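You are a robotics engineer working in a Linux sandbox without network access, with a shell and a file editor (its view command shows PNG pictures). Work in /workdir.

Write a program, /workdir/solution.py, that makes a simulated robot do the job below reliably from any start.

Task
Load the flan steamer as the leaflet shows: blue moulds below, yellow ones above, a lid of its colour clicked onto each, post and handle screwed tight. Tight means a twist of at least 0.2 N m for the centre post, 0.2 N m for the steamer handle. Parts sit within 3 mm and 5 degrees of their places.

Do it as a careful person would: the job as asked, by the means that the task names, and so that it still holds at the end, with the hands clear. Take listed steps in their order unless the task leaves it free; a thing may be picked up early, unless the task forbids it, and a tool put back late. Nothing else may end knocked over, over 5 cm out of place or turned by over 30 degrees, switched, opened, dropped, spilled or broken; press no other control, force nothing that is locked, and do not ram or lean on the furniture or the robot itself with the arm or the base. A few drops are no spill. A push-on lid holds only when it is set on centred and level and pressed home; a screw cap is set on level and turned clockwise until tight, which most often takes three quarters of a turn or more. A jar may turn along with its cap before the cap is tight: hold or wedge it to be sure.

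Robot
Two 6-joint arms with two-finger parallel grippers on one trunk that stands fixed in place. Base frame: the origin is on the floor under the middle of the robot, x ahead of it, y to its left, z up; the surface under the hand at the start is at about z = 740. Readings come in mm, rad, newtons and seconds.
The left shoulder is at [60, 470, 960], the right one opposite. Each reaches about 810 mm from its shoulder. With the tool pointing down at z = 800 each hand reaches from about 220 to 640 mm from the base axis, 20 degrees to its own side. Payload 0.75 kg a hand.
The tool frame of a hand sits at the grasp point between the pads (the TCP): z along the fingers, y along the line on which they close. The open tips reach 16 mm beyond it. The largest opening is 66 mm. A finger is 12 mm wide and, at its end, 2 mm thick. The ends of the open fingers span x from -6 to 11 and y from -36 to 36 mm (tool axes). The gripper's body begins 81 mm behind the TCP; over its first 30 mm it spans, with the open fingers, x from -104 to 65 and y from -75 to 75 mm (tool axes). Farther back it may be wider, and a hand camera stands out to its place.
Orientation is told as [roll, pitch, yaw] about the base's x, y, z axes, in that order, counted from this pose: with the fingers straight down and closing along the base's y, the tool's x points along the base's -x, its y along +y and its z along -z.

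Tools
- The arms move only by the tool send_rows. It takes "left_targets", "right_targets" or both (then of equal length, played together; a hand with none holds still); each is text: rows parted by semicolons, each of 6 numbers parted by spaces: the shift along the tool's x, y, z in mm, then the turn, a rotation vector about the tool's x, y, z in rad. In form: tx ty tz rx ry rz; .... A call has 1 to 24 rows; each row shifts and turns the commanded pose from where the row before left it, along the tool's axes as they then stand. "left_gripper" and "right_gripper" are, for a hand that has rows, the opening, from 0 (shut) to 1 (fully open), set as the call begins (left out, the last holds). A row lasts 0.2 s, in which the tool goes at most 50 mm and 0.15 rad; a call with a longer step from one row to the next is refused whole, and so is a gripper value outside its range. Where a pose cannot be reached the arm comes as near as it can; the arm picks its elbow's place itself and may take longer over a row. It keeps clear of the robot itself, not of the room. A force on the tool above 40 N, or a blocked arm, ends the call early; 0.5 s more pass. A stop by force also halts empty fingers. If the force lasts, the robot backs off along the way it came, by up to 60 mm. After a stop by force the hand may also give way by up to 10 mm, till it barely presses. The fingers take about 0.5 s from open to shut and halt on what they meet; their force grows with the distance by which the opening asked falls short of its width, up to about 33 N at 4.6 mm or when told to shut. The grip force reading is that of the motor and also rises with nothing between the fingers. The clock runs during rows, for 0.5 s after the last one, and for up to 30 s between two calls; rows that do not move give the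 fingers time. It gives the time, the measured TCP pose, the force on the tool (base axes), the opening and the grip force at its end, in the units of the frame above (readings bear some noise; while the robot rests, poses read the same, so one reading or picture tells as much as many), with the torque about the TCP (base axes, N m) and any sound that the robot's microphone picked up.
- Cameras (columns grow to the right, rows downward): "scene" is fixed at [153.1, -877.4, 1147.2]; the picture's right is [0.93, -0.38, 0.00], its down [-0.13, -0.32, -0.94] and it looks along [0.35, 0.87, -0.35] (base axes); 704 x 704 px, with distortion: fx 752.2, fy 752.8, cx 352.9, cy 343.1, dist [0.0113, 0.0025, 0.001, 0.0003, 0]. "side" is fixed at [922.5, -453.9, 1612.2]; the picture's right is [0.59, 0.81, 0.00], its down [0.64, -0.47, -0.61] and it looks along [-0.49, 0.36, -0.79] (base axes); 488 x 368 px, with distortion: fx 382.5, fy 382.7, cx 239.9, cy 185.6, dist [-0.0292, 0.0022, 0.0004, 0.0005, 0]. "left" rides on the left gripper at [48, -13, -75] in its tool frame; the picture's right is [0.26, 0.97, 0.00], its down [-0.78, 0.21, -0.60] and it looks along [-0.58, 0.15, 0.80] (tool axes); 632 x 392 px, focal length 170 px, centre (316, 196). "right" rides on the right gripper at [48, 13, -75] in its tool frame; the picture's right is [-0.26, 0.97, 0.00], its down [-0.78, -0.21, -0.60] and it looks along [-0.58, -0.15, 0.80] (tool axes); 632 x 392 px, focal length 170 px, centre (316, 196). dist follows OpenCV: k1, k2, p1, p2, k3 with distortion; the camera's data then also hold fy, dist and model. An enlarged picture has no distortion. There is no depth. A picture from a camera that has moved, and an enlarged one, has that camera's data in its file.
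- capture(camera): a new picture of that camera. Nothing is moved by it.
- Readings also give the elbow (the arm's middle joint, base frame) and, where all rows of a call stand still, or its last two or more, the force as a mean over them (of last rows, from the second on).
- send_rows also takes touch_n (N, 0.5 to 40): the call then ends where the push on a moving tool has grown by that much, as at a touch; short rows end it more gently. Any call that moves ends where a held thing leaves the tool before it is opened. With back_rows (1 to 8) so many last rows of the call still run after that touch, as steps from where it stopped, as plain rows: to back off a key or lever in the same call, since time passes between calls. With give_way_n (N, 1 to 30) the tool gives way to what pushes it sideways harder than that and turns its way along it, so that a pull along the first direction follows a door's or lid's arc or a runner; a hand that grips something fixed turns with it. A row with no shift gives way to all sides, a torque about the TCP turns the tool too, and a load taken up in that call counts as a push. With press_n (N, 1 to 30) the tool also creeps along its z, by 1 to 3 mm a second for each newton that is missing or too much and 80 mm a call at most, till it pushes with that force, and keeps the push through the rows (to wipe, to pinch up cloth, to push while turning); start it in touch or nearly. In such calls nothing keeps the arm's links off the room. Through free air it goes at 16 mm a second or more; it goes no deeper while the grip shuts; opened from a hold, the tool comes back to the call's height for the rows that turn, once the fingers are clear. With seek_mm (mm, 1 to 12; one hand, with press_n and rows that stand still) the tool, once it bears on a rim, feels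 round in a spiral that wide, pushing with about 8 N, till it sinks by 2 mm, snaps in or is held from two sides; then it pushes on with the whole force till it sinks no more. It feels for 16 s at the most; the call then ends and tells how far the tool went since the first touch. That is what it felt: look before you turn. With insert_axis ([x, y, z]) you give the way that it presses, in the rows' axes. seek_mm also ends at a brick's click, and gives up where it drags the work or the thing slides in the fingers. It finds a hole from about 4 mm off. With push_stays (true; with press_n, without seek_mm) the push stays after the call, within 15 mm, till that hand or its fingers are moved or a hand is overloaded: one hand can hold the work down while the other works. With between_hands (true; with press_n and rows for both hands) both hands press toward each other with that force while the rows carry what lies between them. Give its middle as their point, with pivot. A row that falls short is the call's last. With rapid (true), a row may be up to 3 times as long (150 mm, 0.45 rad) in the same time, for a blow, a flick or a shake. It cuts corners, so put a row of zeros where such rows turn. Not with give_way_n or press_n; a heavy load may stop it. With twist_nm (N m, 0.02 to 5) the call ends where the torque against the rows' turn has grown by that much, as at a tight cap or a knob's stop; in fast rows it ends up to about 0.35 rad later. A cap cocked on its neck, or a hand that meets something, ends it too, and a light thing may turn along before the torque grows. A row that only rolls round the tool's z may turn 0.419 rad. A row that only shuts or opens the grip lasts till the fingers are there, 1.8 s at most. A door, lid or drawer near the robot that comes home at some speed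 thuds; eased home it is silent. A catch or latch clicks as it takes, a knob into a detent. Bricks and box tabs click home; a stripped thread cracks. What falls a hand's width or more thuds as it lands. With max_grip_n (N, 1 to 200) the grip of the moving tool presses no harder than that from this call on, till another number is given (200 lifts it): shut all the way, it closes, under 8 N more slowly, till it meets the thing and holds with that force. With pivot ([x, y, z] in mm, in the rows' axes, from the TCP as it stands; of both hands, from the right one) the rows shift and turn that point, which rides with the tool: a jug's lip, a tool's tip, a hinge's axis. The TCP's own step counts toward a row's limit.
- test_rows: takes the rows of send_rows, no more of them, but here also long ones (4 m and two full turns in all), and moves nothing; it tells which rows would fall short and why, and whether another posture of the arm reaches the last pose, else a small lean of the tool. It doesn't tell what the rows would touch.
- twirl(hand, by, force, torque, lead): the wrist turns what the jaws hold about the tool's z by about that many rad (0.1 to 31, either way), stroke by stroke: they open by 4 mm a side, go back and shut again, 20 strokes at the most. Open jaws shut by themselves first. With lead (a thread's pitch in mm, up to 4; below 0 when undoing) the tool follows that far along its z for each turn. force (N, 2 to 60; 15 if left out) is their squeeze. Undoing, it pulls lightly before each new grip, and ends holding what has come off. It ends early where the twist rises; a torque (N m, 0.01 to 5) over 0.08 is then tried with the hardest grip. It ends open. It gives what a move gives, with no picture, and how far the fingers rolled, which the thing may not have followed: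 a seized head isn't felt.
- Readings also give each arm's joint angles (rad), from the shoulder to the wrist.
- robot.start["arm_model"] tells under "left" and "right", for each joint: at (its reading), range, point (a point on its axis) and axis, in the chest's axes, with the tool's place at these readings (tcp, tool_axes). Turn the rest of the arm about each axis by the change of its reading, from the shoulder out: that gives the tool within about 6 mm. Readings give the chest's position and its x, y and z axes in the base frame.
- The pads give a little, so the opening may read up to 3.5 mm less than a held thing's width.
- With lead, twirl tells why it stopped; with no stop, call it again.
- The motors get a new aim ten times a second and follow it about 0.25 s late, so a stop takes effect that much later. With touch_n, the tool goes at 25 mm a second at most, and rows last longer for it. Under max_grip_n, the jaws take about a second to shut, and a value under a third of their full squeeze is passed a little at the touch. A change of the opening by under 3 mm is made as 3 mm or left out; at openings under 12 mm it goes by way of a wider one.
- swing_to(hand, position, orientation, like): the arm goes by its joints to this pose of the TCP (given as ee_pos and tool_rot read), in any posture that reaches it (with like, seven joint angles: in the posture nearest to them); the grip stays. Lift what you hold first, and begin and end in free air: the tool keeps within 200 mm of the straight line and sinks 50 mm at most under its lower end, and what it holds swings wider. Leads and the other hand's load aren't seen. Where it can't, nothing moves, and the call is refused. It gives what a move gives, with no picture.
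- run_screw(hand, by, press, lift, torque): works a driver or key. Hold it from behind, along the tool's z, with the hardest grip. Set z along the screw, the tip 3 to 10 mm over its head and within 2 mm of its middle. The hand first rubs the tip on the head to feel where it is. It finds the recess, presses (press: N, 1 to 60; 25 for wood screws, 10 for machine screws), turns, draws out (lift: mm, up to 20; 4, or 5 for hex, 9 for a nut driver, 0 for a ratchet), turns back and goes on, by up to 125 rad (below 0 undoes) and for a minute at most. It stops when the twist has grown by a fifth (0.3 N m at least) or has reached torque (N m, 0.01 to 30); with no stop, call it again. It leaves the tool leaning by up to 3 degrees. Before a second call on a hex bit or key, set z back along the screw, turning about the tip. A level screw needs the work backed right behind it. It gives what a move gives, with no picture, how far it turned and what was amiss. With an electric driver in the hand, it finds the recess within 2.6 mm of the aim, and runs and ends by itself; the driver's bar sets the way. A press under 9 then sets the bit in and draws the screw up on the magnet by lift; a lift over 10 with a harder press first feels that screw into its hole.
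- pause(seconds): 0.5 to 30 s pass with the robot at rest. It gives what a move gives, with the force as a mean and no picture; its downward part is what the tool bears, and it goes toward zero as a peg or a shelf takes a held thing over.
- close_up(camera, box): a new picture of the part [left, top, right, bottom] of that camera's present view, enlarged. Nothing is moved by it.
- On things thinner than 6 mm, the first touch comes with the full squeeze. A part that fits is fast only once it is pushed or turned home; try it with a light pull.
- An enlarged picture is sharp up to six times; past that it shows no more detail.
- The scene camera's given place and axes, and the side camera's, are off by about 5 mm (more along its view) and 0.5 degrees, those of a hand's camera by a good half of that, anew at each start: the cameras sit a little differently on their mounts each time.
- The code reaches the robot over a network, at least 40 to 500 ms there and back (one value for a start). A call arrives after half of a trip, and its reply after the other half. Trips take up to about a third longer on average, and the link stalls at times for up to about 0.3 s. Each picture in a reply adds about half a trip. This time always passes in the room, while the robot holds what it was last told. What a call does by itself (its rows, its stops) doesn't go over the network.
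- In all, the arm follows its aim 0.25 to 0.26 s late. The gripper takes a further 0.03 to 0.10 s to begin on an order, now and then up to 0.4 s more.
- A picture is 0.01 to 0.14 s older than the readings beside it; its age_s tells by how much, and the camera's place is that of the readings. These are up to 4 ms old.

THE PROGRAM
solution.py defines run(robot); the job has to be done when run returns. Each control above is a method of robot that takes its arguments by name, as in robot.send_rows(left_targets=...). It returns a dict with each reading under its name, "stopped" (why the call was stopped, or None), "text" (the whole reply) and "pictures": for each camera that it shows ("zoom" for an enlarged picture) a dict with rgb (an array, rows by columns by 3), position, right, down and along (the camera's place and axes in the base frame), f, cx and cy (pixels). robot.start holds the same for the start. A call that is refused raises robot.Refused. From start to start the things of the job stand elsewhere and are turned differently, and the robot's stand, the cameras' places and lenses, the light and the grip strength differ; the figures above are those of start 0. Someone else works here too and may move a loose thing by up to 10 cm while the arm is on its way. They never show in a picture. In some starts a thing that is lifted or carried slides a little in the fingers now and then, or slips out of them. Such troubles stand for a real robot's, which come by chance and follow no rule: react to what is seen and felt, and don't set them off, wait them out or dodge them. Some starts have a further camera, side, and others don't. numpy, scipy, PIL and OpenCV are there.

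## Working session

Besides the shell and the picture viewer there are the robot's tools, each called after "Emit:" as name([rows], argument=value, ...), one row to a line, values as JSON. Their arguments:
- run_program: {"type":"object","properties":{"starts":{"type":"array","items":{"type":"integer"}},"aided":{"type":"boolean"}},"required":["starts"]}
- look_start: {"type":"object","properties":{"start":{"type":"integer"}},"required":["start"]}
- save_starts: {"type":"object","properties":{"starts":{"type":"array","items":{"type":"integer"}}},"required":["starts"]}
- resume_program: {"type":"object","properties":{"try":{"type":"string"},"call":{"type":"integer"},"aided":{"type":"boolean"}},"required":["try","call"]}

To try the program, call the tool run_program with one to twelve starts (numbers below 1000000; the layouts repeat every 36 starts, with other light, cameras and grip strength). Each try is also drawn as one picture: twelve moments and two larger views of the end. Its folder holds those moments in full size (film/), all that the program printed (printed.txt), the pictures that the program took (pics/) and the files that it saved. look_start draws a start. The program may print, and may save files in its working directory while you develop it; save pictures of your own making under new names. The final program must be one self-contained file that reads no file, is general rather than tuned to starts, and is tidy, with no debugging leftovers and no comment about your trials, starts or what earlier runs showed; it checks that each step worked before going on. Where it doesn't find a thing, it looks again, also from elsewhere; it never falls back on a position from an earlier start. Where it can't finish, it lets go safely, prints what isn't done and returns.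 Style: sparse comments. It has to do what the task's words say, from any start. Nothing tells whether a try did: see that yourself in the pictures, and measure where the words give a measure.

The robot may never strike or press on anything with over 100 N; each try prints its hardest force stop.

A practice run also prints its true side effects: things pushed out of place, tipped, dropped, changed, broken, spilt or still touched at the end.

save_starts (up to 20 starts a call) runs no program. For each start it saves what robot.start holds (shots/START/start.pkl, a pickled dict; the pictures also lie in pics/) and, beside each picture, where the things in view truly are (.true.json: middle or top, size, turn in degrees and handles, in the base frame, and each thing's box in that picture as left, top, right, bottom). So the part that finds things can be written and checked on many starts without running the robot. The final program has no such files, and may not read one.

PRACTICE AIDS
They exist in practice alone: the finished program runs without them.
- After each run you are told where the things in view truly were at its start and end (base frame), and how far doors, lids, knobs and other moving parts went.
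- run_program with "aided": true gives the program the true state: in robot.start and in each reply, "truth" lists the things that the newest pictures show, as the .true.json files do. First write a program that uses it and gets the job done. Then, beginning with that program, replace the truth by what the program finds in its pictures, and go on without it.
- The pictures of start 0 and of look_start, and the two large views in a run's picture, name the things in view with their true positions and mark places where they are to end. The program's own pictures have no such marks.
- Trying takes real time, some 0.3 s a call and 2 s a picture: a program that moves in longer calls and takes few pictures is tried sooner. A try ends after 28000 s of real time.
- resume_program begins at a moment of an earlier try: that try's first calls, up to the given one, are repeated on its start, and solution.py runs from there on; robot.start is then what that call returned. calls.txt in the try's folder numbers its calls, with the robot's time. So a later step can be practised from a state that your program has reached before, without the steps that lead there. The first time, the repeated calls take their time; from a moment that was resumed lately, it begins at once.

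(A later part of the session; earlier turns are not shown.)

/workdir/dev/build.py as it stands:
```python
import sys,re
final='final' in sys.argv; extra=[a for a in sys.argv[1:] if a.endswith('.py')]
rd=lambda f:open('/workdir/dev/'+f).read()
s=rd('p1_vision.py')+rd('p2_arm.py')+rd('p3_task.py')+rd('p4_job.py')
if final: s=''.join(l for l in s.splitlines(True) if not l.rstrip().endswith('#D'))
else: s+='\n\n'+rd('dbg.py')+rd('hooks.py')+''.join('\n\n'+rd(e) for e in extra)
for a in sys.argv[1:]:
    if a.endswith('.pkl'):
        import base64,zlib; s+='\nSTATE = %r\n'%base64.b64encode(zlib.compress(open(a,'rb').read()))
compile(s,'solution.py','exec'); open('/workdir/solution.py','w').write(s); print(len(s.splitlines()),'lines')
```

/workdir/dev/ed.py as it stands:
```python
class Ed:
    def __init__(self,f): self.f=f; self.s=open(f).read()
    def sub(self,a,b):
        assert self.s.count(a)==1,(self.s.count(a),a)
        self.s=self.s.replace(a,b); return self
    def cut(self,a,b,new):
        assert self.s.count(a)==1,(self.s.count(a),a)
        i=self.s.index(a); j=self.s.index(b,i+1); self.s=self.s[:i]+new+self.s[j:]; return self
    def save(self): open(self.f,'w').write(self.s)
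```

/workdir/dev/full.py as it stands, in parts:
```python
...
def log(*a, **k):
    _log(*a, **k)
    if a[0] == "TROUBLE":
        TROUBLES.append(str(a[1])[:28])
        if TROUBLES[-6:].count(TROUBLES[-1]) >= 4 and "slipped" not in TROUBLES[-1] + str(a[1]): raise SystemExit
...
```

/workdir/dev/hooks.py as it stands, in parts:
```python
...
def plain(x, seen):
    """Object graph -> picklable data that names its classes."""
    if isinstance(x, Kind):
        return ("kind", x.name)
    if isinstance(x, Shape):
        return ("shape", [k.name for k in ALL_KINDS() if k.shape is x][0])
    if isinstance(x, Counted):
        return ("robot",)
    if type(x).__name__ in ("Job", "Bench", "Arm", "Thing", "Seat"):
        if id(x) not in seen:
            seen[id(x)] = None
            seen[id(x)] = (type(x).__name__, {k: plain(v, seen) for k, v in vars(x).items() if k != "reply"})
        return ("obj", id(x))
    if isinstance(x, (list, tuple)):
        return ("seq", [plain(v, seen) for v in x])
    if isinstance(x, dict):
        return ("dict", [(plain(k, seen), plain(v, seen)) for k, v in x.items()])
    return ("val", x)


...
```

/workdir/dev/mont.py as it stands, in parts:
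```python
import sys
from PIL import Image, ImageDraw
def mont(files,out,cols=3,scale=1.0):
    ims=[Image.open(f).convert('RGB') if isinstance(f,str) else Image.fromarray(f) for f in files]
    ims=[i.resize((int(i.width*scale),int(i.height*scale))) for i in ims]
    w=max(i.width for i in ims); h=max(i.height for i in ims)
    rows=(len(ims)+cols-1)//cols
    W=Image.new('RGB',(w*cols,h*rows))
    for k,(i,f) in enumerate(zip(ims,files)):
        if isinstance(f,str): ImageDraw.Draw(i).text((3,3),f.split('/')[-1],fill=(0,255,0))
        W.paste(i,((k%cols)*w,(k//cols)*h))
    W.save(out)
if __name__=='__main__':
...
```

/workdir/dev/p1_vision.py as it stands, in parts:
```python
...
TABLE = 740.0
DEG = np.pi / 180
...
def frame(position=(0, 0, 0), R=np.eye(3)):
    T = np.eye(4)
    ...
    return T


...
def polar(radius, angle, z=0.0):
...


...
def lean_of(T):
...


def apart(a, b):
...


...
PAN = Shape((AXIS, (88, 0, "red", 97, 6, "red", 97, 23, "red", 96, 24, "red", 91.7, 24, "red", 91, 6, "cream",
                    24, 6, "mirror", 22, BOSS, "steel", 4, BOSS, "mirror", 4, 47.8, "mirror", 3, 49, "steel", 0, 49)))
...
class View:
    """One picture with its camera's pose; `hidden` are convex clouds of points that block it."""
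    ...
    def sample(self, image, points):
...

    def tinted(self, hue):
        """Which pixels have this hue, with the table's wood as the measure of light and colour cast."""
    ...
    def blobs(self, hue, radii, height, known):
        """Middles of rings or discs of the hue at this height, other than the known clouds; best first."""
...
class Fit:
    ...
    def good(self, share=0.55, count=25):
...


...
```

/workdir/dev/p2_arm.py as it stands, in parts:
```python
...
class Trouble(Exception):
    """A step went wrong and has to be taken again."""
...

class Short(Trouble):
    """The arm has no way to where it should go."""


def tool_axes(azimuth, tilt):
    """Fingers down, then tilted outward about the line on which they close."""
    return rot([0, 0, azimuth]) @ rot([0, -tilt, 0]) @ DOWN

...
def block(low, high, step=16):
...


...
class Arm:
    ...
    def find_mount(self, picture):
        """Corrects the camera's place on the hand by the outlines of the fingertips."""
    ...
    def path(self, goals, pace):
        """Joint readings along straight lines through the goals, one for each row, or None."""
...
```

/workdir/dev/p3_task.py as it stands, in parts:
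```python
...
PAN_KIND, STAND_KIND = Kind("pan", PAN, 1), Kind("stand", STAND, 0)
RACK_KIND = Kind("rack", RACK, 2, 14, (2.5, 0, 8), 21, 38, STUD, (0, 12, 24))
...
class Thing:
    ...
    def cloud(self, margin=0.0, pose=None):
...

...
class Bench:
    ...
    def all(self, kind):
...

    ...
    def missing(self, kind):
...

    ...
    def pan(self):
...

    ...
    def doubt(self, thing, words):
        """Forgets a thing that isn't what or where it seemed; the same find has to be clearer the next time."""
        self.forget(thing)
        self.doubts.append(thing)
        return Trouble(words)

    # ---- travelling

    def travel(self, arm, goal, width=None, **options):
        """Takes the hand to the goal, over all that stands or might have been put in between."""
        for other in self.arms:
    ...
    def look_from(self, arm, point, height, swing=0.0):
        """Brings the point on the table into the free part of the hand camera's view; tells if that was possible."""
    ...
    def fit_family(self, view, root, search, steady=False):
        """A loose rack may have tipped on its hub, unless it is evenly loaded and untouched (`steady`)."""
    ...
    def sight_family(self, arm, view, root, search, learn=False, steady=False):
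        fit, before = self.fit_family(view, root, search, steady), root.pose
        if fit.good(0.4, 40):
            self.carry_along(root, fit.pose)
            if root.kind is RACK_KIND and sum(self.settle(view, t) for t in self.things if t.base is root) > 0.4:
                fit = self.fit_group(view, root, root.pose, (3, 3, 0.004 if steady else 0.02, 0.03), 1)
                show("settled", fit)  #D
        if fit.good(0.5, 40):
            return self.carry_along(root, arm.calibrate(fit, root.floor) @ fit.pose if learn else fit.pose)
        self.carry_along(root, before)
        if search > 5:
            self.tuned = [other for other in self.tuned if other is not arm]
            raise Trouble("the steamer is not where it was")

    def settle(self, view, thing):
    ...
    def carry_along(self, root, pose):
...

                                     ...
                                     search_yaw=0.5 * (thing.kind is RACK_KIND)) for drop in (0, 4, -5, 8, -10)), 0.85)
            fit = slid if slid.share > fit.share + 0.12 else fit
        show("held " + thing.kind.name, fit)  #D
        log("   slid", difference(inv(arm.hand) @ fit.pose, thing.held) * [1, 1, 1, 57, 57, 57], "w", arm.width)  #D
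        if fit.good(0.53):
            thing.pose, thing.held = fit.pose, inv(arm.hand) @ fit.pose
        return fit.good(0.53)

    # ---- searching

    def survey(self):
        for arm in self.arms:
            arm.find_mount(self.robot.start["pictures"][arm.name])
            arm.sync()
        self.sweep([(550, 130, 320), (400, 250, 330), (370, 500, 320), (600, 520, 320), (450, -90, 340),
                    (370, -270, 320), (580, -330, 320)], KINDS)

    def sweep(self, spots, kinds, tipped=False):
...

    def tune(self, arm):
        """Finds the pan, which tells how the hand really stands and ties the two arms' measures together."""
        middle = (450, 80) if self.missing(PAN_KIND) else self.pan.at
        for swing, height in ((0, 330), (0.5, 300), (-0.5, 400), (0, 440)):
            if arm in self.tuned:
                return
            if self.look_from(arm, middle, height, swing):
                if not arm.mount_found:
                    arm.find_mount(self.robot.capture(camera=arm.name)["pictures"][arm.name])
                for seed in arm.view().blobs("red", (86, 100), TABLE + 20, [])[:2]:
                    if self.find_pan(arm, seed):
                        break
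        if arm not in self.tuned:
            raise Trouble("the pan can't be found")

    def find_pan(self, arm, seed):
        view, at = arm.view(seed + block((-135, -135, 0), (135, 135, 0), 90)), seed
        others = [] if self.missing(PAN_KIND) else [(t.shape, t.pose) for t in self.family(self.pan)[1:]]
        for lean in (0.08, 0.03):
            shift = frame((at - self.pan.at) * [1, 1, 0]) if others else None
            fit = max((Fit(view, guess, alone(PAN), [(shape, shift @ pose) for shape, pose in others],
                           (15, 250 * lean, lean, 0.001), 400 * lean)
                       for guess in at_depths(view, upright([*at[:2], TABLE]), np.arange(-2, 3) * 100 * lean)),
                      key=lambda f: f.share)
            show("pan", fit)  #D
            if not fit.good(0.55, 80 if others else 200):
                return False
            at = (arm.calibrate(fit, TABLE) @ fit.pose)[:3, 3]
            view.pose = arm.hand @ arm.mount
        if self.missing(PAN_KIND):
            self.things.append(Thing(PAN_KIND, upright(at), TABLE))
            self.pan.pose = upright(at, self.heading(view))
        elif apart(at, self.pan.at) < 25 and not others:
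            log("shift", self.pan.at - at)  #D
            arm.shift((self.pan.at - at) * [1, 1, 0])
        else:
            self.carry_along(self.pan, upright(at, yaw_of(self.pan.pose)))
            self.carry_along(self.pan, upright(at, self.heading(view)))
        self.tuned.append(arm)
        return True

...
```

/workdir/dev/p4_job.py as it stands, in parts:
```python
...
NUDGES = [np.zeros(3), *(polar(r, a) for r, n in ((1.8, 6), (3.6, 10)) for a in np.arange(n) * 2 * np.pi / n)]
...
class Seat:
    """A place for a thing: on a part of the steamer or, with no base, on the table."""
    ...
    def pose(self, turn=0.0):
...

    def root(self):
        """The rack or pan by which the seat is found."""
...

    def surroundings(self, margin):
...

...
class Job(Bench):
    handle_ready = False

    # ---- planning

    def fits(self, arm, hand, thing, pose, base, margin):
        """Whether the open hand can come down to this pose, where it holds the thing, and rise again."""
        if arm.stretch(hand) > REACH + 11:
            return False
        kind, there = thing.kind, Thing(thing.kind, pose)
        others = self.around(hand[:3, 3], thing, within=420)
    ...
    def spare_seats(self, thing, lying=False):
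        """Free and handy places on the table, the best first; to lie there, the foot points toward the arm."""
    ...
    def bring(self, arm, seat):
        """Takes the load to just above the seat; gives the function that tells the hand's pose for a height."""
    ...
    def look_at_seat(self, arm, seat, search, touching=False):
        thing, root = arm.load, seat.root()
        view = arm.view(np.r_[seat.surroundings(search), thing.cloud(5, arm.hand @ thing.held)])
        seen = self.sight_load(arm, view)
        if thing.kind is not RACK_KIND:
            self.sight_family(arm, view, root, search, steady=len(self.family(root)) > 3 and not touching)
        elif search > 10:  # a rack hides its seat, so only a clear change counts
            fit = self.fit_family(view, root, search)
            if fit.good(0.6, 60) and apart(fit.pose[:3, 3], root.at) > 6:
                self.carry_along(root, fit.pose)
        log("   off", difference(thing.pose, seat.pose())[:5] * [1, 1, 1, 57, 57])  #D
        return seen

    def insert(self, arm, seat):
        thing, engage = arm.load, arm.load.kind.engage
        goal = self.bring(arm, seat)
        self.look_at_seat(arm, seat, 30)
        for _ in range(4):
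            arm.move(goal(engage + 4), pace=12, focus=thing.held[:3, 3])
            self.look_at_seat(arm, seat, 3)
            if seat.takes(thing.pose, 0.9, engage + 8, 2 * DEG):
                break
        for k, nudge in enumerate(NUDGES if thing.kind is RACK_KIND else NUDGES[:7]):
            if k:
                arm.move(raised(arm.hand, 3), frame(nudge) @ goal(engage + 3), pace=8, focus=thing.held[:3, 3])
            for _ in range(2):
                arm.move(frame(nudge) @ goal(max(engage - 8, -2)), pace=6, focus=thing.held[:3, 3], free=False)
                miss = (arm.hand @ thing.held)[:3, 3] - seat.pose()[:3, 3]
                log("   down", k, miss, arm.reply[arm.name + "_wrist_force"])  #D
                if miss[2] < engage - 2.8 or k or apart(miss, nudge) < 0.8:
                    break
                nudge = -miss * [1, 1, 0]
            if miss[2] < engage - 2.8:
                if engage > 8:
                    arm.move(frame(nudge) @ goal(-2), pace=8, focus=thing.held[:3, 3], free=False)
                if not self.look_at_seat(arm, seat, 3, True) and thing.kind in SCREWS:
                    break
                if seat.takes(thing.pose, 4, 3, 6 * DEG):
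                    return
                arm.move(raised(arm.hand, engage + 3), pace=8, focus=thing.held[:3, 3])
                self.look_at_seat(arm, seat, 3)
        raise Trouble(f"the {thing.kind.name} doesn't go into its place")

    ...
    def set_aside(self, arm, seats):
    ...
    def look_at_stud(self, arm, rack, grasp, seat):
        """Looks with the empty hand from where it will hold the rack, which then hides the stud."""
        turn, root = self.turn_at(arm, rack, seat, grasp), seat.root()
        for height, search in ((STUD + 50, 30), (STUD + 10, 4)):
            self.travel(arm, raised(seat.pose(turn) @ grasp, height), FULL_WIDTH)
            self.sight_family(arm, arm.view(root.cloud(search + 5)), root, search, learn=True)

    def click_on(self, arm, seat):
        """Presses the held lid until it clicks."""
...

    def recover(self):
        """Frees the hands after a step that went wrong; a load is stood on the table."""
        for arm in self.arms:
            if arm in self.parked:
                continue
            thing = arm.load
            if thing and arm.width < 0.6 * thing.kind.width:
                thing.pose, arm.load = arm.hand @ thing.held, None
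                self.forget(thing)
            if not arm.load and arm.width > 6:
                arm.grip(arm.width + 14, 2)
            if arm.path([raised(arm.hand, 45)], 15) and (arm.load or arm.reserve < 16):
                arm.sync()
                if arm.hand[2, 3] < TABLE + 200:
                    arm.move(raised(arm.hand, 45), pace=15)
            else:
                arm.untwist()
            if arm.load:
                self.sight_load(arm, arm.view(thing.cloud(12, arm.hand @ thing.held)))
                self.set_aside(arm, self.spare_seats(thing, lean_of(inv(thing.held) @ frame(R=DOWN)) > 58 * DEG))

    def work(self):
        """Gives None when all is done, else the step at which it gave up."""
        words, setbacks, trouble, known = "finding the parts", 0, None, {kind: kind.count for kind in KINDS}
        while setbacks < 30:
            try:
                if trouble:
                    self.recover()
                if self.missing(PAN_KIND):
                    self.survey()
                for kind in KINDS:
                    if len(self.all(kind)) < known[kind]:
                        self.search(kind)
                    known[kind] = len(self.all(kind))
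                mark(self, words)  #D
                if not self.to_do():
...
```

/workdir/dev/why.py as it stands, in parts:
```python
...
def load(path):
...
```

```bash
cd /workdir/dev; mkdir -p bak038; cp p1_vision.py p2_arm.py p3_task.py p4_job.py bak038/; cp ../solution.py bak038/solution.py
grep -n "def tune" -A18 p3_task.py
cat > /tmp/e1.py <<'EOF'
import sys; sys.path.insert(0,'/workdir/dev')
from ed import Ed
Ed('p2_arm.py').sub('''class Short(Trouble):
    """The arm has no way to where it should go."""
''','''class Short(Trouble):
    """The arm has no way to where it should go."""


class Astray(Trouble):
    """The steamer may stand somewhere else than it did."""
''').save()
e=Ed('p3_task.py')
e.sub('''        if search > 5:
            self.tuned = [other for other in self.tuned if other is not arm]
            raise Trouble("the steamer is not where it was")
''','''        if search > 5:
            raise self.astray(arm, "the steamer is not where it was")
''')
e.sub('''        self.doubts.append(thing)
        return Trouble(words)
''','''        self.doubts.append(thing)
        return Trouble(words)

    def astray(self, arm, words):
        self.tuned = [other for other in self.tuned if other is not arm]
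        return Astray(words)
''')
e.cut('    def tune(self, arm):','    def find_pan(','''    def tune(self, arm):
        """The pan tells how the hand really stands, and ties the two arms' measures together."""
        if arm not in self.tuned and not self.seek_pan(arm):
            raise Trouble("the pan can't be found")

    def seek_pan(self, arm):
        middle = (450, 80) if self.missing(PAN_KIND) else self.pan.at
        for swing, height in ((0, 330), (0.5, 300), (-0.5, 400), (0, 440)):
            if self.look_from(arm, middle, height, swing):
                if not arm.mount_found:
                    arm.find_mount(self.robot.capture(camera=arm.name)["pictures"][arm.name])
                    log("MOUNT FOUND", arm.name, arm.mount_found)  #D
                if any(self.find_pan(arm, seed) for seed in arm.view().blobs("red", (86, 100), TABLE + 20, [])[:2]):
                    return True
        return False

''')
e.sub('''    # ---- searching
''','''    def overview(self):
        picture = self.robot.capture(camera="scene")["pictures"]["scene"]
        return View(picture, frame(picture["position"], np.transpose([picture[k] for k in ("right", "down", "along")])))

    def pan_change(self, before):
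        """The share of the red round the pan that the fixed camera didn't see there before."""
        points, view = self.pan.at + block((-210, -210, 15), (210, 210, 15), 3), self.overview()
        known = cv2.dilate(before.tinted("red").astype(np.uint8), np.ones((5, 5), np.uint8)) > 0
        red = view.sample(view.tinted("red"), points)
        log("   PAN CHANGE", (red & ~view.sample(known, points)).sum(), red.sum())  #D
        return (red & ~view.sample(known, points)).sum() / (red.sum() + 100)

    # ---- searching
''')
e.save()
e=Ed('p4_job.py')
e.sub('''        elif search > 10:  # a rack hides its seat, so only a clear change counts
            fit = self.fit_family(view, root, search)
            if fit.good(0.6, 60) and apart(fit.pose[:3, 3], root.at) > 6:
                self.carry_along(root, fit.pose)
''','''        elif search > 10 and self.pan_change(self.scene) > 0.25 * (1 + self.alarms):  # a rack hides its seat
            self.alarms += 1
            raise self.astray(arm, "the steamer has been moved")
''')
e.sub('''        thing, root = arm.load, seat.root()
        view = arm.view(np.r_[seat.surroundings(search), thing.cloud(5''','''        thing, root = arm.load, seat.root()
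        view = arm.view(np.r_[seat.surroundings(search), thing.cloud(5''')
e.sub('''    handle_ready = False
''','''    handle_ready, scene, alarms = False, None, 0
''')
e.sub('''root, search, learn=True)
''','''root, search, learn=True)
        self.scene = self.overview()
''')
e.sub('''        thing, engage = arm.load, arm.load.kind.engage
        goal = self.bring(arm, seat)
''','''        thing, engage, rack, askew = arm.load, arm.load.kind.engage, arm.load.kind is RACK_KIND, 0
        goal = self.bring(arm, seat)
''')
e.sub('''enumerate(NUDGES if thing.kind is RACK_KIND else NUDGES[:7])''','''enumerate(NUDGES if rack else NUDGES[:7])''')
e.sub('''                self.look_at_seat(arm, seat, 3)
        raise Trouble(f"the {thing.kind.name} doesn't go into its place")
''','''                self.look_at_seat(arm, seat, 3)
                askew += 1
                if rack and askew > 1:
                    break
        words = f"the {thing.kind.name} doesn't go into its place"
        raise self.astray(arm, words) if rack else Trouble(words)
''')
e.sub('''    def recover(self):
        """Frees the hands after a step that went wrong; a load is stood on the table."""
        for arm in self.arms:
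            if arm in self.parked:
''','''    def recover(self, trouble=None):
        """Frees the hands after a step that went wrong; a load is stood on the table."""
        for arm, other in (self.arms, self.arms[::-1]):
            if arm in self.parked and not arm.load:
''')
e.sub('''                self.set_aside(arm, self.spare_seats(thing, lean_of(inv''','''                if isinstance(trouble, Astray):  # the load waits to one side while the free hand finds the steamer
                    self.bring(arm, Seat(thing.kind, None, (440, 480 * arm.side, TABLE + 110)))
                    self.parked.append(arm)
                    self.seek_pan(other)
                self.set_aside(arm, self.spare_seats(thing, lean_of(inv''')
e.sub('''                if trouble:
                    self.recover()''','''                if trouble:
                    self.recover(trouble)''')
e.save()
EOF
python /tmp/e1.py
cat > x12.py <<'EOF'
def STOP(job):
    return any(t.base is not None for t in job.all(RACK_KIND))
EOF
python build.py full.py x12.py; grep -n "def astray" -B8 -A4 p3_task.py
```

```text
353:    def tune(self, arm):
354-        """Finds the pan, which tells how the hand really stands and ties the two arms' measures together."""
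355-        middle = (450, 80) if self.missing(PAN_KIND) else self.pan.at
356-        for swing, height in ((0, 330), (0.5, 300), (-0.5, 400), (0, 440)):
357-            if arm in self.tuned:
358-                return
359-            if self.look_from(arm, middle, height, swing):
360-                if not arm.mount_found:
361-                    arm.find_mount(self.robot.capture(camera=arm.name)["pictures"][arm.name])
362-                for seed in arm.view().blobs("red", (86, 100), TABLE + 20, [])[:2]:
363-                    if self.find_pan(arm, seed):
364-                        break
365-        if arm not in self.tuned:
366-            raise Trouble("the pan can't be found")
367-
368-    def find_pan(self, arm, seed):
369-        view, at = arm.view(seed + block((-135, -135, 0), (135, 135, 0), 90)), seed
370-        others = [] if self.missing(PAN_KIND) else [(t.shape, t.pose) for t in self.family(self.pan)[1:]]
371-        for lean in (0.08, 0.03):
2002 lines
134-        self.lost[thing.kind] = [thing.middle - fall * UP, *self.lost.get(thing.kind, [])[:1]]
135-
136-    def doubt(self, thing, words):
137-        """Forgets a thing that isn't what or where it seemed; the same find has to be clearer the next time."""
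138-        self.forget(thing)
139-        self.doubts.append(thing)
140-        return Trouble(words)
141-
142:    def astray(self, arm, words):
143-        self.tuned = [other for other in self.tuned if other is not arm]
144-        return Astray(words)
145-
146-    # ---- travelling
```

Emit:
run_program(starts=[30,34,25,29,33,28,27])

```text
start 30: the program ran to its end; ended at 119 s after 108 calls; force stops 0; side effects: none; picture: runs/039_start30/film.png
truly, at the start (base frame, mm): steamer pan middle [440.0, 80.0, 764.0], turned -90.0 degrees; flan rack middle [495.0, 319.0, 750.0], turned -65.0 degrees; flan mould middle [304.0, 191.0, 762.0], turned -84.0 degrees; flan mould middle [335.0, -168.0, 762.0], turned -87.0 degrees; flan mould middle [460.0, 609.0, 762.0], turned -119.0 degrees; flan rack middle [510.0, -183.0, 750.0], turned -11.0 degrees; flan mould middle [332.0, -75.0, 762.0], turned -90.0 degrees; flan mould middle [287.0, 330.0, 762.0], turned -91.0 degrees; flan mould middle [328.0, -278.0, 762.0], turned 108.0 degrees; flan lid middle [297.0, -393.0, 752.0], turned -85.0 degrees; flan lid middle [464.0, 518.0, 752.0], turned -87.0 degrees; flan lid middle [655.0, -338.0, 752.0], turned 163.0 degrees; centre post middle [596.0, 102.0, 803.0], turned -96.0 degrees; flan lid middle [352.0, 529.0, 752.0], turned -148.0 degrees; flan lid middle [524.0, -384.0, 752.0], turned -108.0 degrees; flan lid middle [717.0, 518.0, 752.0], turned -37.0 degrees
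truly, at the end (base frame, mm): steamer pan middle [440.0, 80.0, 764.0], turned -90.0 degrees; flan rack middle [495.0, 319.0, 750.0], turned -65.0 degrees; flan mould middle [304.0, 191.0, 762.0], turned -84.0 degrees; flan mould middle [335.0, -168.0, 762.0], turned -87.0 degrees; flan mould middle [460.0, 609.0, 762.0], turned -119.0 degrees; flan rack middle [441.0, 80.0, 768.0], turned 10.0 degrees; flan mould middle [332.0, -75.0, 762.0], turned -90.0 degrees; flan mould middle [287.0, 330.0, 762.0], turned -91.0 degrees; flan mould middle [328.0, -278.0, 762.0], turned 108.0 degrees; flan lid middle [297.0, -393.0, 752.0], turned -85.0 degrees; flan lid middle [464.0, 518.0, 752.0], turned -87.0 degrees; flan lid middle [655.0, -338.0, 752.0], turned 163.0 degrees; centre post middle [596.0, 102.0, 803.0], turned -96.0 degrees; flan lid middle [352.0, 529.0, 752.0], turned -148.0 degrees; flan lid middle [524.0, -384.0, 752.0], turned -108.0 degrees; flan lid middle [717.0, 518.0, 752.0], turned -37.0 degrees
While setting a rack in its place: Can't pickle <class '<run_path>.View'>: import of module '<run_path>' failed.
While setting a rack in its place: Can't pickle <class '<run_path>.View'>: import of module '<run_path>' failed.
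While setting a rack in its place: Can't pickle <class '<run_path>.View'>: import of module '<run_path>' failed.
While setting a rack in its place: Can't pickle <class '<run_path>.View'>: import of module '<run_path>' failed.
stopped

start 34: the program ran to its end; ended at 174 s after 139 calls; force stops 0; side effects: none; picture: runs/039_start34/film.png
truly, at the start (base frame, mm): steamer pan middle [490.0, 130.0, 764.0], turned -90.0 degrees; flan rack middle [560.0, 410.0, 750.0], turned 0.0 degrees; flan mould middle [386.0, 286.0, 762.0], turned -82.0 degrees; flan mould middle [363.0, -162.0, 762.0], turned 92.0 degrees; flan mould middle [413.0, 495.0, 762.0], turned -108.0 degrees; flan rack middle [546.0, -110.0, 750.0], turned -15.0 degrees; flan mould middle [354.0, -54.0, 762.0], turned -12.0 degrees; flan mould middle [375.0, 388.0, 762.0], turned -99.0 degrees; flan mould middle [729.0, -157.0, 762.0], turned 140.0 degrees; flan lid middle [395.0, -302.0, 752.0], turned -33.0 degrees; flan lid middle [503.0, 607.0, 752.0], turned -121.0 degrees; flan lid middle [637.0, -370.0, 752.0], turned -177.0 degrees; centre post middle [648.0, 168.0, 803.0], turned -76.0 degrees; flan lid middle [400.0, 622.0, 752.0], turned -71.0 degrees; flan lid middle [502.0, -305.0, 752.0], turned -152.0 degrees; flan lid middle [628.0, 558.0, 752.0], turned -167.0 degrees
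truly, at the end (base frame, mm): steamer pan middle [490.0, 130.0, 764.0], turned -90.0 degrees; flan rack middle [490.0, 130.0, 768.0], turned -29.0 degrees; flan mould middle [386.0, 286.0, 762.0], turned -82.0 degrees; flan mould middle [363.0, -162.0, 762.0], turned 92.0 degrees; flan mould middle [413.0, 495.0, 762.0], turned -108.0 degrees; flan rack middle [297.0, 73.0, 750.0], turned 15.0 degrees; flan mould middle [354.0, -54.0, 762.0], turned -12.0 degrees; flan mould middle [375.0, 388.0, 762.0], turned -99.0 degrees; flan mould middle [729.0, -157.0, 762.0], turned 140.0 degrees; flan lid middle [395.0, -302.0, 752.0], turned -33.0 degrees; flan lid middle [503.0, 607.0, 752.0], turned -121.0 degrees; flan lid middle [637.0, -370.0, 752.0], turned -177.0 degrees; centre post middle [648.0, 168.0, 803.0], turned -76.0 degrees; flan lid middle [400.0, 622.0, 752.0], turned -71.0 degrees; flan lid middle [502.0, -305.0, 752.0], turned -152.0 degrees; flan lid middle [628.0, 558.0, 752.0], turned -167.0 degrees
While setting a rack in its place: the rack is not where it was.
While setting a rack in its place: Can't pickle <class '<run_path>.View'>: import of module '<run_path>' failed.
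While setting a rack in its place: Can't pickle <class '<run_path>.View'>: import of module '<run_path>' failed.
While setting a rack in its place: Can't pickle <class '<run_path>.View'>: import of module '<run_path>' failed.
While setting a rack in its place: Can't pickle <class '<run_path>.View'>: import of module '<run_path>' failed.
stopped

start 25: the program ran to its end; ended at 123 s after 89 calls; force stops 0; side effects: none; picture: runs/039_start25/film.png
truly, at the start (base frame, mm): steamer pan middle [440.0, 30.0, 764.0], turned -90.0 degrees; flan rack middle [514.0, 305.0, 750.0], turned -91.0 degrees; flan mould middle [287.0, 143.0, 762.0], turned -90.0 degrees; flan mould middle [464.0, -363.0, 762.0], turned 81.0 degrees; flan mould middle [347.0, 379.0, 762.0], turned -29.0 degrees; flan rack middle [475.0, -216.0, 750.0], turned 90.0 degrees; flan mould middle [317.0, -147.0, 762.0], turned 100.0 degrees; flan mould middle [290.0, 240.0, 762.0], turned -100.0 degrees; flan mould middle [548.0, -356.0, 762.0], turned 9.0 degrees; flan lid middle [372.0, -389.0, 752.0], turned 154.0 degrees; flan lid middle [676.0, 305.0, 752.0], turned -6.0 degrees; flan lid middle [674.0, -268.0, 752.0], turned -178.0 degrees; centre post middle [588.0, 143.0, 803.0], turned -67.0 degrees; flan lid middle [404.0, 504.0, 752.0], turned 143.0 degrees; flan lid middle [588.0, -442.0, 752.0], turned -87.0 degrees; flan lid middle [554.0, 488.0, 752.0], turned -32.0 degrees
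truly, at the end (base frame, mm): steamer pan middle [440.0, 30.0, 764.0], turned -90.0 degrees; flan rack middle [514.0, 305.0, 750.0], turned -91.0 degrees; flan mould middle [287.0, 143.0, 762.0], turned -90.0 degrees; flan mould middle [464.0, -363.0, 762.0], turned 81.0 degrees; flan mould middle [347.0, 379.0, 762.0], turned -29.0 degrees; flan rack middle [440.0, 31.0, 768.0], turned 111.0 degrees; flan mould middle [317.0, -147.0, 762.0], turned 100.0 degrees; flan mould middle [290.0, 240.0, 762.0], turned -100.0 degrees; flan mould middle [548.0, -356.0, 762.0], turned 9.0 degrees; flan lid middle [372.0, -389.0, 752.0], turned 154.0 degrees; flan lid middle [676.0, 305.0, 752.0], turned -6.0 degrees; flan lid middle [674.0, -268.0, 752.0], turned -178.0 degrees; centre post middle [588.0, 143.0, 803.0], turned -67.0 degrees; flan lid middle [404.0, 504.0, 752.0], turned 143.0 degrees; flan lid middle [588.0, -442.0, 752.0], turned -87.0 degrees; flan lid middle [554.0, 488.0, 752.0], turned -32.0 degrees
While setting a rack in its place: Can't pickle <class '<run_path>.View'>: import of module '<run_path>' failed.
While setting a rack in its place: Can't pickle <class '<run_path>.View'>: import of module '<run_path>' failed.
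While setting a rack in its place: Can't pickle <class '<run_path>.View'>: import of module '<run_path>' failed.
While setting a rack in its place: Can't pickle <class '<run_path>.View'>: import of module '<run_path>' failed.
stopped

start 29: the program ran to its end; ended at 77 s after 85 calls; force stops 0; side effects: none; picture: runs/039_start29/film.png
truly, at the start (base frame, mm): steamer pan middle [440.0, 80.0, 764.0], turned -90.0 degrees; flan rack middle [510.0, 314.0, 750.0], turned 77.0 degrees; flan mould middle [290.0, 234.0, 762.0], turned -80.0 degrees; flan mould middle [339.0, -143.0, 762.0], turned -87.0 degrees; flan mould middle [352.0, 455.0, 762.0], turned 109.0 degrees; flan rack middle [521.0, -165.0, 750.0], turned -10.0 degrees; flan mould middle [341.0, -70.0, 762.0], turned -90.0 degrees; flan mould middle [353.0, 355.0, 762.0], turned 101.0 degrees; flan mould middle [495.0, -323.0, 762.0], turned -95.0 degrees; flan lid middle [339.0, -395.0, 752.0], turned 83.0 degrees; flan lid middle [488.0, 546.0, 752.0], turned 82.0 degrees; flan lid middle [762.0, -283.0, 752.0], turned -51.0 degrees; centre post middle [593.0, 113.0, 803.0], turned -91.0 degrees; flan lid middle [393.0, 597.0, 752.0], turned -116.0 degrees; flan lid middle [343.0, -263.0, 752.0], turned -75.0 degrees; flan lid middle [628.0, 513.0, 752.0], turned -37.0 degrees
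truly, at the end (base frame, mm): steamer pan middle [440.0, 80.0, 764.0], turned -90.0 degrees; flan rack middle [510.0, 314.0, 750.0], turned 77.0 degrees; flan mould middle [290.0, 234.0, 762.0], turned -80.0 degrees; flan mould middle [339.0, -143.0, 762.0], turned -87.0 degrees; flan mould middle [352.0, 455.0, 762.0], turned 109.0 degrees; flan rack middle [441.0, 81.0, 768.0], turned 11.0 degrees; flan mould middle [341.0, -70.0, 762.0], turned -90.0 degrees; flan mould middle [353.0, 355.0, 762.0], turned 101.0 degrees; flan mould middle [495.0, -323.0, 762.0], turned -95.0 degrees; flan lid middle [339.0, -395.0, 752.0], turned 83.0 degrees; flan lid middle [488.0, 546.0, 752.0], turned 82.0 degrees; flan lid middle [762.0, -283.0, 752.0], turned -51.0 degrees; centre post middle [593.0, 113.0, 803.0], turned -91.0 degrees; flan lid middle [393.0, 597.0, 752.0], turned -116.0 degrees; flan lid middle [343.0, -263.0, 752.0], turned -75.0 degrees; flan lid middle [628.0, 513.0, 752.0], turned -37.0 degrees
While setting a rack in its place: Can't pickle <class '<run_path>.View'>: import of module '<run_path>' failed.
While setting a rack in its place: Can't pickle <class '<run_path>.View'>: import of module '<run_path>' failed.
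While setting a rack in its place: Can't pickle <class '<run_path>.View'>: import of module '<run_path>' failed.
While setting a rack in its place: Can't pickle <class '<run_path>.View'>: import of module '<run_path>' failed.
stopped

start 33: the program ran to its end; ended at 73 s after 78 calls; force stops 0; side effects: none; picture: runs/039_start33/film.png
truly, at the start (base frame, mm): steamer pan middle [440.0, 80.0, 764.0], turned -90.0 degrees; flan rack middle [543.0, 328.0, 750.0], turned 178.0 degrees; flan mould middle [290.0, 134.0, 762.0], turned -89.0 degrees; flan mould middle [548.0, -336.0, 762.0], turned -79.0 degrees; flan mould middle [387.0, 266.0, 762.0], turned 37.0 degrees; flan rack middle [474.0, -136.0, 750.0], turned -179.0 degrees; flan mould middle [303.0, -44.0, 762.0], turned -99.0 degrees; flan mould middle [503.0, 556.0, 762.0], turned -42.0 degrees; flan mould middle [441.0, -304.0, 762.0], turned -118.0 degrees; flan lid middle [327.0, -402.0, 752.0], turned -80.0 degrees; flan lid middle [369.0, 457.0, 752.0], turned 26.0 degrees; flan lid middle [619.0, -91.0, 752.0], turned -122.0 degrees; centre post middle [625.0, 144.0, 803.0], turned -80.0 degrees; flan lid middle [374.0, 608.0, 752.0], turned -162.0 degrees; flan lid middle [650.0, -201.0, 752.0], turned 114.0 degrees; flan lid middle [760.0, 490.0, 752.0], turned -102.0 degrees
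truly, at the end (base frame, mm): steamer pan middle [440.0, 80.0, 764.0], turned -90.0 degrees; flan rack middle [543.0, 328.0, 750.0], turned 178.0 degrees; flan mould middle [290.0, 134.0, 762.0], turned -89.0 degrees; flan mould middle [548.0, -336.0, 762.0], turned -79.0 degrees; flan mould middle [387.0, 266.0, 762.0], turned 37.0 degrees; flan rack middle [439.0, 80.0, 768.0], turned -161.0 degrees; flan mould middle [303.0, -44.0, 762.0], turned -99.0 degrees; flan mould middle [503.0, 556.0, 762.0], turned -42.0 degrees; flan mould middle [441.0, -304.0, 762.0], turned -118.0 degrees; flan lid middle [327.0, -402.0, 752.0], turned -80.0 degrees; flan lid middle [369.0, 457.0, 752.0], turned 26.0 degrees; flan lid middle [619.0, -91.0, 752.0], turned -122.0 degrees; centre post middle [625.0, 144.0, 803.0], turned -80.0 degrees; flan lid middle [374.0, 608.0, 752.0], turned -162.0 degrees; flan lid middle [650.0, -201.0, 752.0], turned 114.0 degrees; flan lid middle [760.0, 490.0, 752.0], turned -102.0 degrees
While setting a rack in its place: Can't pickle <class '<run_path>.View'>: import of module '<run_path>' failed.
While setting a rack in its place: Can't pickle <class '<run_path>.View'>: import of module '<run_path>' failed.
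While setting a rack in its place: Can't pickle <class '<run_path>.View'>: import of module '<run_path>' failed.
While setting a rack in its place: Can't pickle <class '<run_path>.View'>: import of module '<run_path>' failed.
stopped

start 28: the program ran to its end; ended at 93 s after 98 calls; force stops 0; side effects: none; picture: runs/039_start28/film.png
truly, at the start (base frame, mm): steamer pan middle [440.0, 130.0, 764.0], turned -90.0 degrees; flan rack middle [594.0, 365.0, 750.0], turned 1.0 degrees; flan mould middle [350.0, 291.0, 762.0], turned -112.0 degrees; flan mould middle [349.0, -105.0, 762.0], turned -78.0 degrees; flan mould middle [497.0, 533.0, 762.0], turned -68.0 degrees; flan rack middle [569.0, -89.0, 750.0], turned 0.0 degrees; flan mould middle [307.0, -15.0, 762.0], turned -95.0 degrees; flan mould middle [461.0, 297.0, 762.0], turned 83.0 degrees; flan mould middle [305.0, -271.0, 762.0], turned 108.0 degrees; flan lid middle [603.0, -365.0, 752.0], turned -124.0 degrees; flan lid middle [498.0, 658.0, 752.0], turned 13.0 degrees; flan lid middle [716.0, -153.0, 752.0], turned -9.0 degrees; centre post middle [616.0, 127.0, 803.0], turned -106.0 degrees; flan lid middle [409.0, 431.0, 752.0], turned 89.0 degrees; flan lid middle [454.0, -236.0, 752.0], turned -114.0 degrees; flan lid middle [657.0, 575.0, 752.0], turned -13.0 degrees
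truly, at the end (base frame, mm): steamer pan middle [440.0, 130.0, 764.0], turned -90.0 degrees; flan rack middle [594.0, 365.0, 750.0], turned 1.0 degrees; flan mould middle [350.0, 291.0, 762.0], turned -112.0 degrees; flan mould middle [349.0, -105.0, 762.0], turned -78.0 degrees; flan mould middle [497.0, 533.0, 762.0], turned -68.0 degrees; flan rack middle [441.0, 131.0, 768.0], turned 37.0 degrees; flan mould middle [307.0, -15.0, 762.0], turned -95.0 degrees; flan mould middle [461.0, 297.0, 762.0], turned 83.0 degrees; flan mould middle [305.0, -271.0, 762.0], turned 108.0 degrees; flan lid middle [603.0, -365.0, 752.0], turned -124.0 degrees; flan lid middle [498.0, 658.0, 752.0], turned 13.0 degrees; flan lid middle [716.0, -153.0, 752.0], turned -9.0 degrees; centre post middle [616.0, 127.0, 803.0], turned -106.0 degrees; flan lid middle [409.0, 431.0, 752.0], turned 89.0 degrees; flan lid middle [454.0, -236.0, 752.0], turned -114.0 degrees; flan lid middle [657.0, 575.0, 752.0], turned -13.0 degrees
While setting a rack in its place: Can't pickle <class '<run_path>.View'>: import of module '<run_path>' failed.
While setting a rack in its place: Can't pickle <class '<run_path>.View'>: import of module '<run_path>' failed.
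While setting a rack in its place: Can't pickle <class '<run_path>.View'>: import of module '<run_path>' failed.
While setting a rack in its place: Can't pickle <class '<run_path>.View'>: import of module '<run_path>' failed.
stopped

start 27: the program ran to its end; ended at 105 s after 86 calls; force stops 0; side effects: none; picture: runs/039_start27/film.png
truly, at the start (base frame, mm): steamer pan middle [440.0, 80.0, 764.0], turned -90.0 degrees; flan rack middle [536.0, 305.0, 750.0], turned -85.0 degrees; flan mould middle [308.0, 245.0, 762.0], turned -81.0 degrees; flan mould middle [287.0, -158.0, 762.0], turned -96.0 degrees; flan mould middle [551.0, 484.0, 762.0], turned 71.0 degrees; flan rack middle [480.0, -162.0, 750.0], turned -3.0 degrees; flan mould middle [313.0, -74.0, 762.0], turned -95.0 degrees; flan mould middle [385.0, 270.0, 762.0], turned -89.0 degrees; flan mould middle [335.0, -251.0, 762.0], turned -140.0 degrees; flan lid middle [470.0, -428.0, 752.0], turned 90.0 degrees; flan lid middle [416.0, 609.0, 752.0], turned -41.0 degrees; flan lid middle [628.0, -202.0, 752.0], turned 148.0 degrees; centre post middle [610.0, 25.0, 803.0], turned -83.0 degrees; flan lid middle [335.0, 386.0, 752.0], turned -74.0 degrees; flan lid middle [706.0, -308.0, 752.0], turned 47.0 degrees; flan lid middle [396.0, 497.0, 752.0], turned 104.0 degrees
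truly, at the end (base frame, mm): steamer pan middle [440.0, 80.0, 764.0], turned -90.0 degrees; flan rack middle [536.0, 305.0, 750.0], turned -85.0 degrees; flan mould middle [308.0, 245.0, 762.0], turned -81.0 degrees; flan mould middle [287.0, -158.0, 762.0], turned -96.0 degrees; flan mould middle [551.0, 484.0, 762.0], turned 71.0 degrees; flan rack middle [441.0, 80.0, 768.0], turned 21.0 degrees; flan mould middle [313.0, -74.0, 762.0], turned -95.0 degrees; flan mould middle [385.0, 270.0, 762.0], turned -89.0 degrees; flan mould middle [335.0, -251.0, 762.0], turned -140.0 degrees; flan lid middle [470.0, -428.0, 752.0], turned 90.0 degrees; flan lid middle [416.0, 609.0, 752.0], turned -41.0 degrees; flan lid middle [628.0, -202.0, 752.0], turned 148.0 degrees; centre post middle [610.0, 25.0, 803.0], turned -83.0 degrees; flan lid middle [335.0, 386.0, 752.0], turned -74.0 degrees; flan lid middle [706.0, -308.0, 752.0], turned 47.0 degrees; flan lid middle [396.0, 497.0, 752.0], turned 104.0 degrees
While setting a rack in its place: Can't pickle <class '<run_path>.View'>: import of module '<run_path>' failed.
While setting a rack in its place: Can't pickle <class '<run_path>.View'>: import of module '<run_path>' failed.
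While setting a rack in its place: Can't pickle <class '<run_path>.View'>: import of module '<run_path>' failed.
While setting a rack in its place: Can't pickle <class '<run_path>.View'>: import of module '<run_path>' failed.
stopped
```

```bash
cd /workdir; grep "PAN CHANGE" runs/039_*/log.txt; ls runs/038_start30/film runs/038_start34/film runs/038_start29/film; python dev/mont.py dev/m.png 4 0.55 $(for s in 30 34 25 29 33 28 27; do ls runs/039_start$s/pics/*_scene.png | tail -1; done)
```

```text
runs/039_start25/log.txt:   PAN CHANGE 0 1847
runs/039_start27/log.txt:   PAN CHANGE 0 1129
runs/039_start28/log.txt:   PAN CHANGE 0 999
runs/039_start29/log.txt:   PAN CHANGE 0 1950
runs/039_start30/log.txt:   PAN CHANGE 0 1108
runs/039_start33/log.txt:   PAN CHANGE 0 1361
runs/039_start34/log.txt:   PAN CHANGE 0 1236
runs/038_start29/film:
00_0s.png
01_34s.png
02_60s.png
03_95s.png
04_140s.png
05_174s.png
06_251s.png
07_315s.png
08_441s.png
09_606s.png
10_672s.png
11_768s.png

runs/038_start30/film:
00_0s.png
01_44s.png
02_82s.png
03_132s.png
04_209s.png
05_290s.png
06_448s.png
07_582s.png
08_723s.png
09_892s.png
10_1044s.png
11_1282s.png

runs/038_start34/film:
00_0s.png
01_50s.png
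02_87s.png
03_146s.png
04_231s.png
05_321s.png
06_487s.png
07_633s.png
08_784s.png
09_964s.png
10_1132s.png
11_1348s.png
```

View /workdir/dev/m.png

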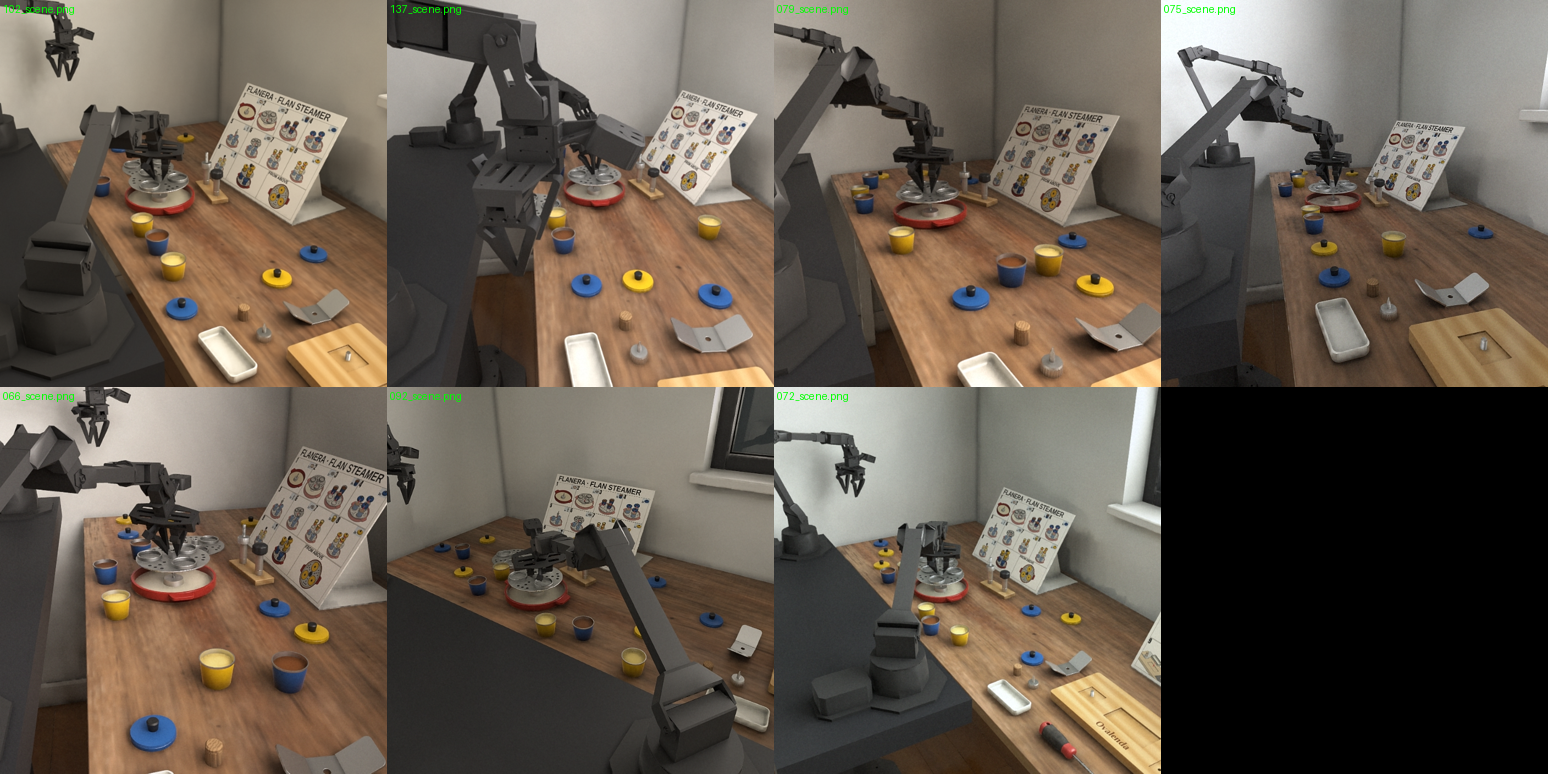

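```bash
cd /workdir/dev; cat > /tmp/t.py <<'EOF'
import json,glob,sys,numpy as np
from PIL import Image
exec(open('/workdir/dev/p1_vision.py').read()); exec(open('/workdir/dev/p2_arm.py').read())
def load(f):
    j=json.load(open(f[:-4]+'.json')); j=j.get('camera_data',j); j['rgb']=np.asarray(Image.open(f).convert('RGB'))
    return View(j,frame(j['position'],np.transpose([j[k] for k in ('right','down','along')])))
P={30:(440,80),34:(490,130),25:(440,30),29:(440,80),33:(440,80),28:(440,130),27:(440,80)}
for s,p in P.items():
    fs=sorted(glob.glob(f'/workdir/runs/039_start{s}/pics/*_scene.png'))[-2:]
    a,b=map(load,fs); at=np.array([*p,740.]); pts=at+block((-210,-210,15),(210,210,15),3)
    known=cv2.dilate(a.tinted('red').astype(np.uint8),np.ones((5,5),np.uint8))>0
    out=[]
    for r in (15,30,60):
        v=[]
        for an in range(0,360,45):
            red=b.sample(b.tinted('red'),pts-polar(r,an*DEG)); v.append((red&~b.sample(known,pts)).sum()/(red.sum()+100))
        out.append('%d: %.2f..%.2f'%(r,min(v),max(v)))
    print(s,out)
EOF
python /tmp/t.py
```

```text
30 ['15: 0.13..0.22', '30: 0.42..0.48', '60: 0.61..0.83']
34 ['15: 0.09..0.17', '30: 0.34..0.43', '60: 0.59..0.80']
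25 ['15: 0.07..0.14', '30: 0.26..0.36', '60: 0.53..0.71']
29 ['15: 0.02..0.10', '30: 0.14..0.32', '60: 0.44..0.67']
33 ['15: 0.11..0.21', '30: 0.35..0.48', '60: 0.60..0.80']
28 ['15: 0.14..0.22', '30: 0.38..0.51', '60: 0.61..0.78']
27 ['15: 0.09..0.17', '30: 0.33..0.40', '60: 0.55..0.81']
```

```bash
cd /workdir/dev; python - <<'EOF'
from ed import Ed
Ed('p4_job.py').sub("self.pan_change(self.scene) > 0.25 * (1 + self.alarms):","self.pan_change(self.scene) > 0.08 * 3 ** self.alarms:").save()
Ed('hooks.py').sub('''    if isinstance(x, Counted):
''','''    if isinstance(x, View):
        return ("val", None)
    if isinstance(x, Counted):
''').save()
EOF
cat > x12.py <<'EOF'
_insert, _change, DONE, FORCE = Job.insert, Job.pan_change, {}, []
def insert(self, arm, seat):
    key = (arm.load.kind.name, seat.base.kind.name)
    rng = np.random.default_rng(int(self.robot.start["left_ee_pos"][0] * 10) + len(DONE))
    if key not in DONE:
        DONE[key] = 1
        shift = polar(rng.uniform(55, 85), rng.choice([90, -90, 130, -130]) * DEG)
        self.carry_along(self.pan, frame(shift) @ self.pan.pose)
        if key[0] == "rack" and (key[1] == "post" or rng.random() < 0.5): FORCE.append(1)
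        log("FAKE MOVE", key, shift, FORCE); print("fake", key, shift.round(), FORCE)
    return _insert(self, arm, seat)
Job.insert = insert
Job.pan_change = lambda self, before: FORCE.pop() if FORCE else _change(self, before)
EOF
python build.py full.py x12.py
```

```text
2015 lines
```

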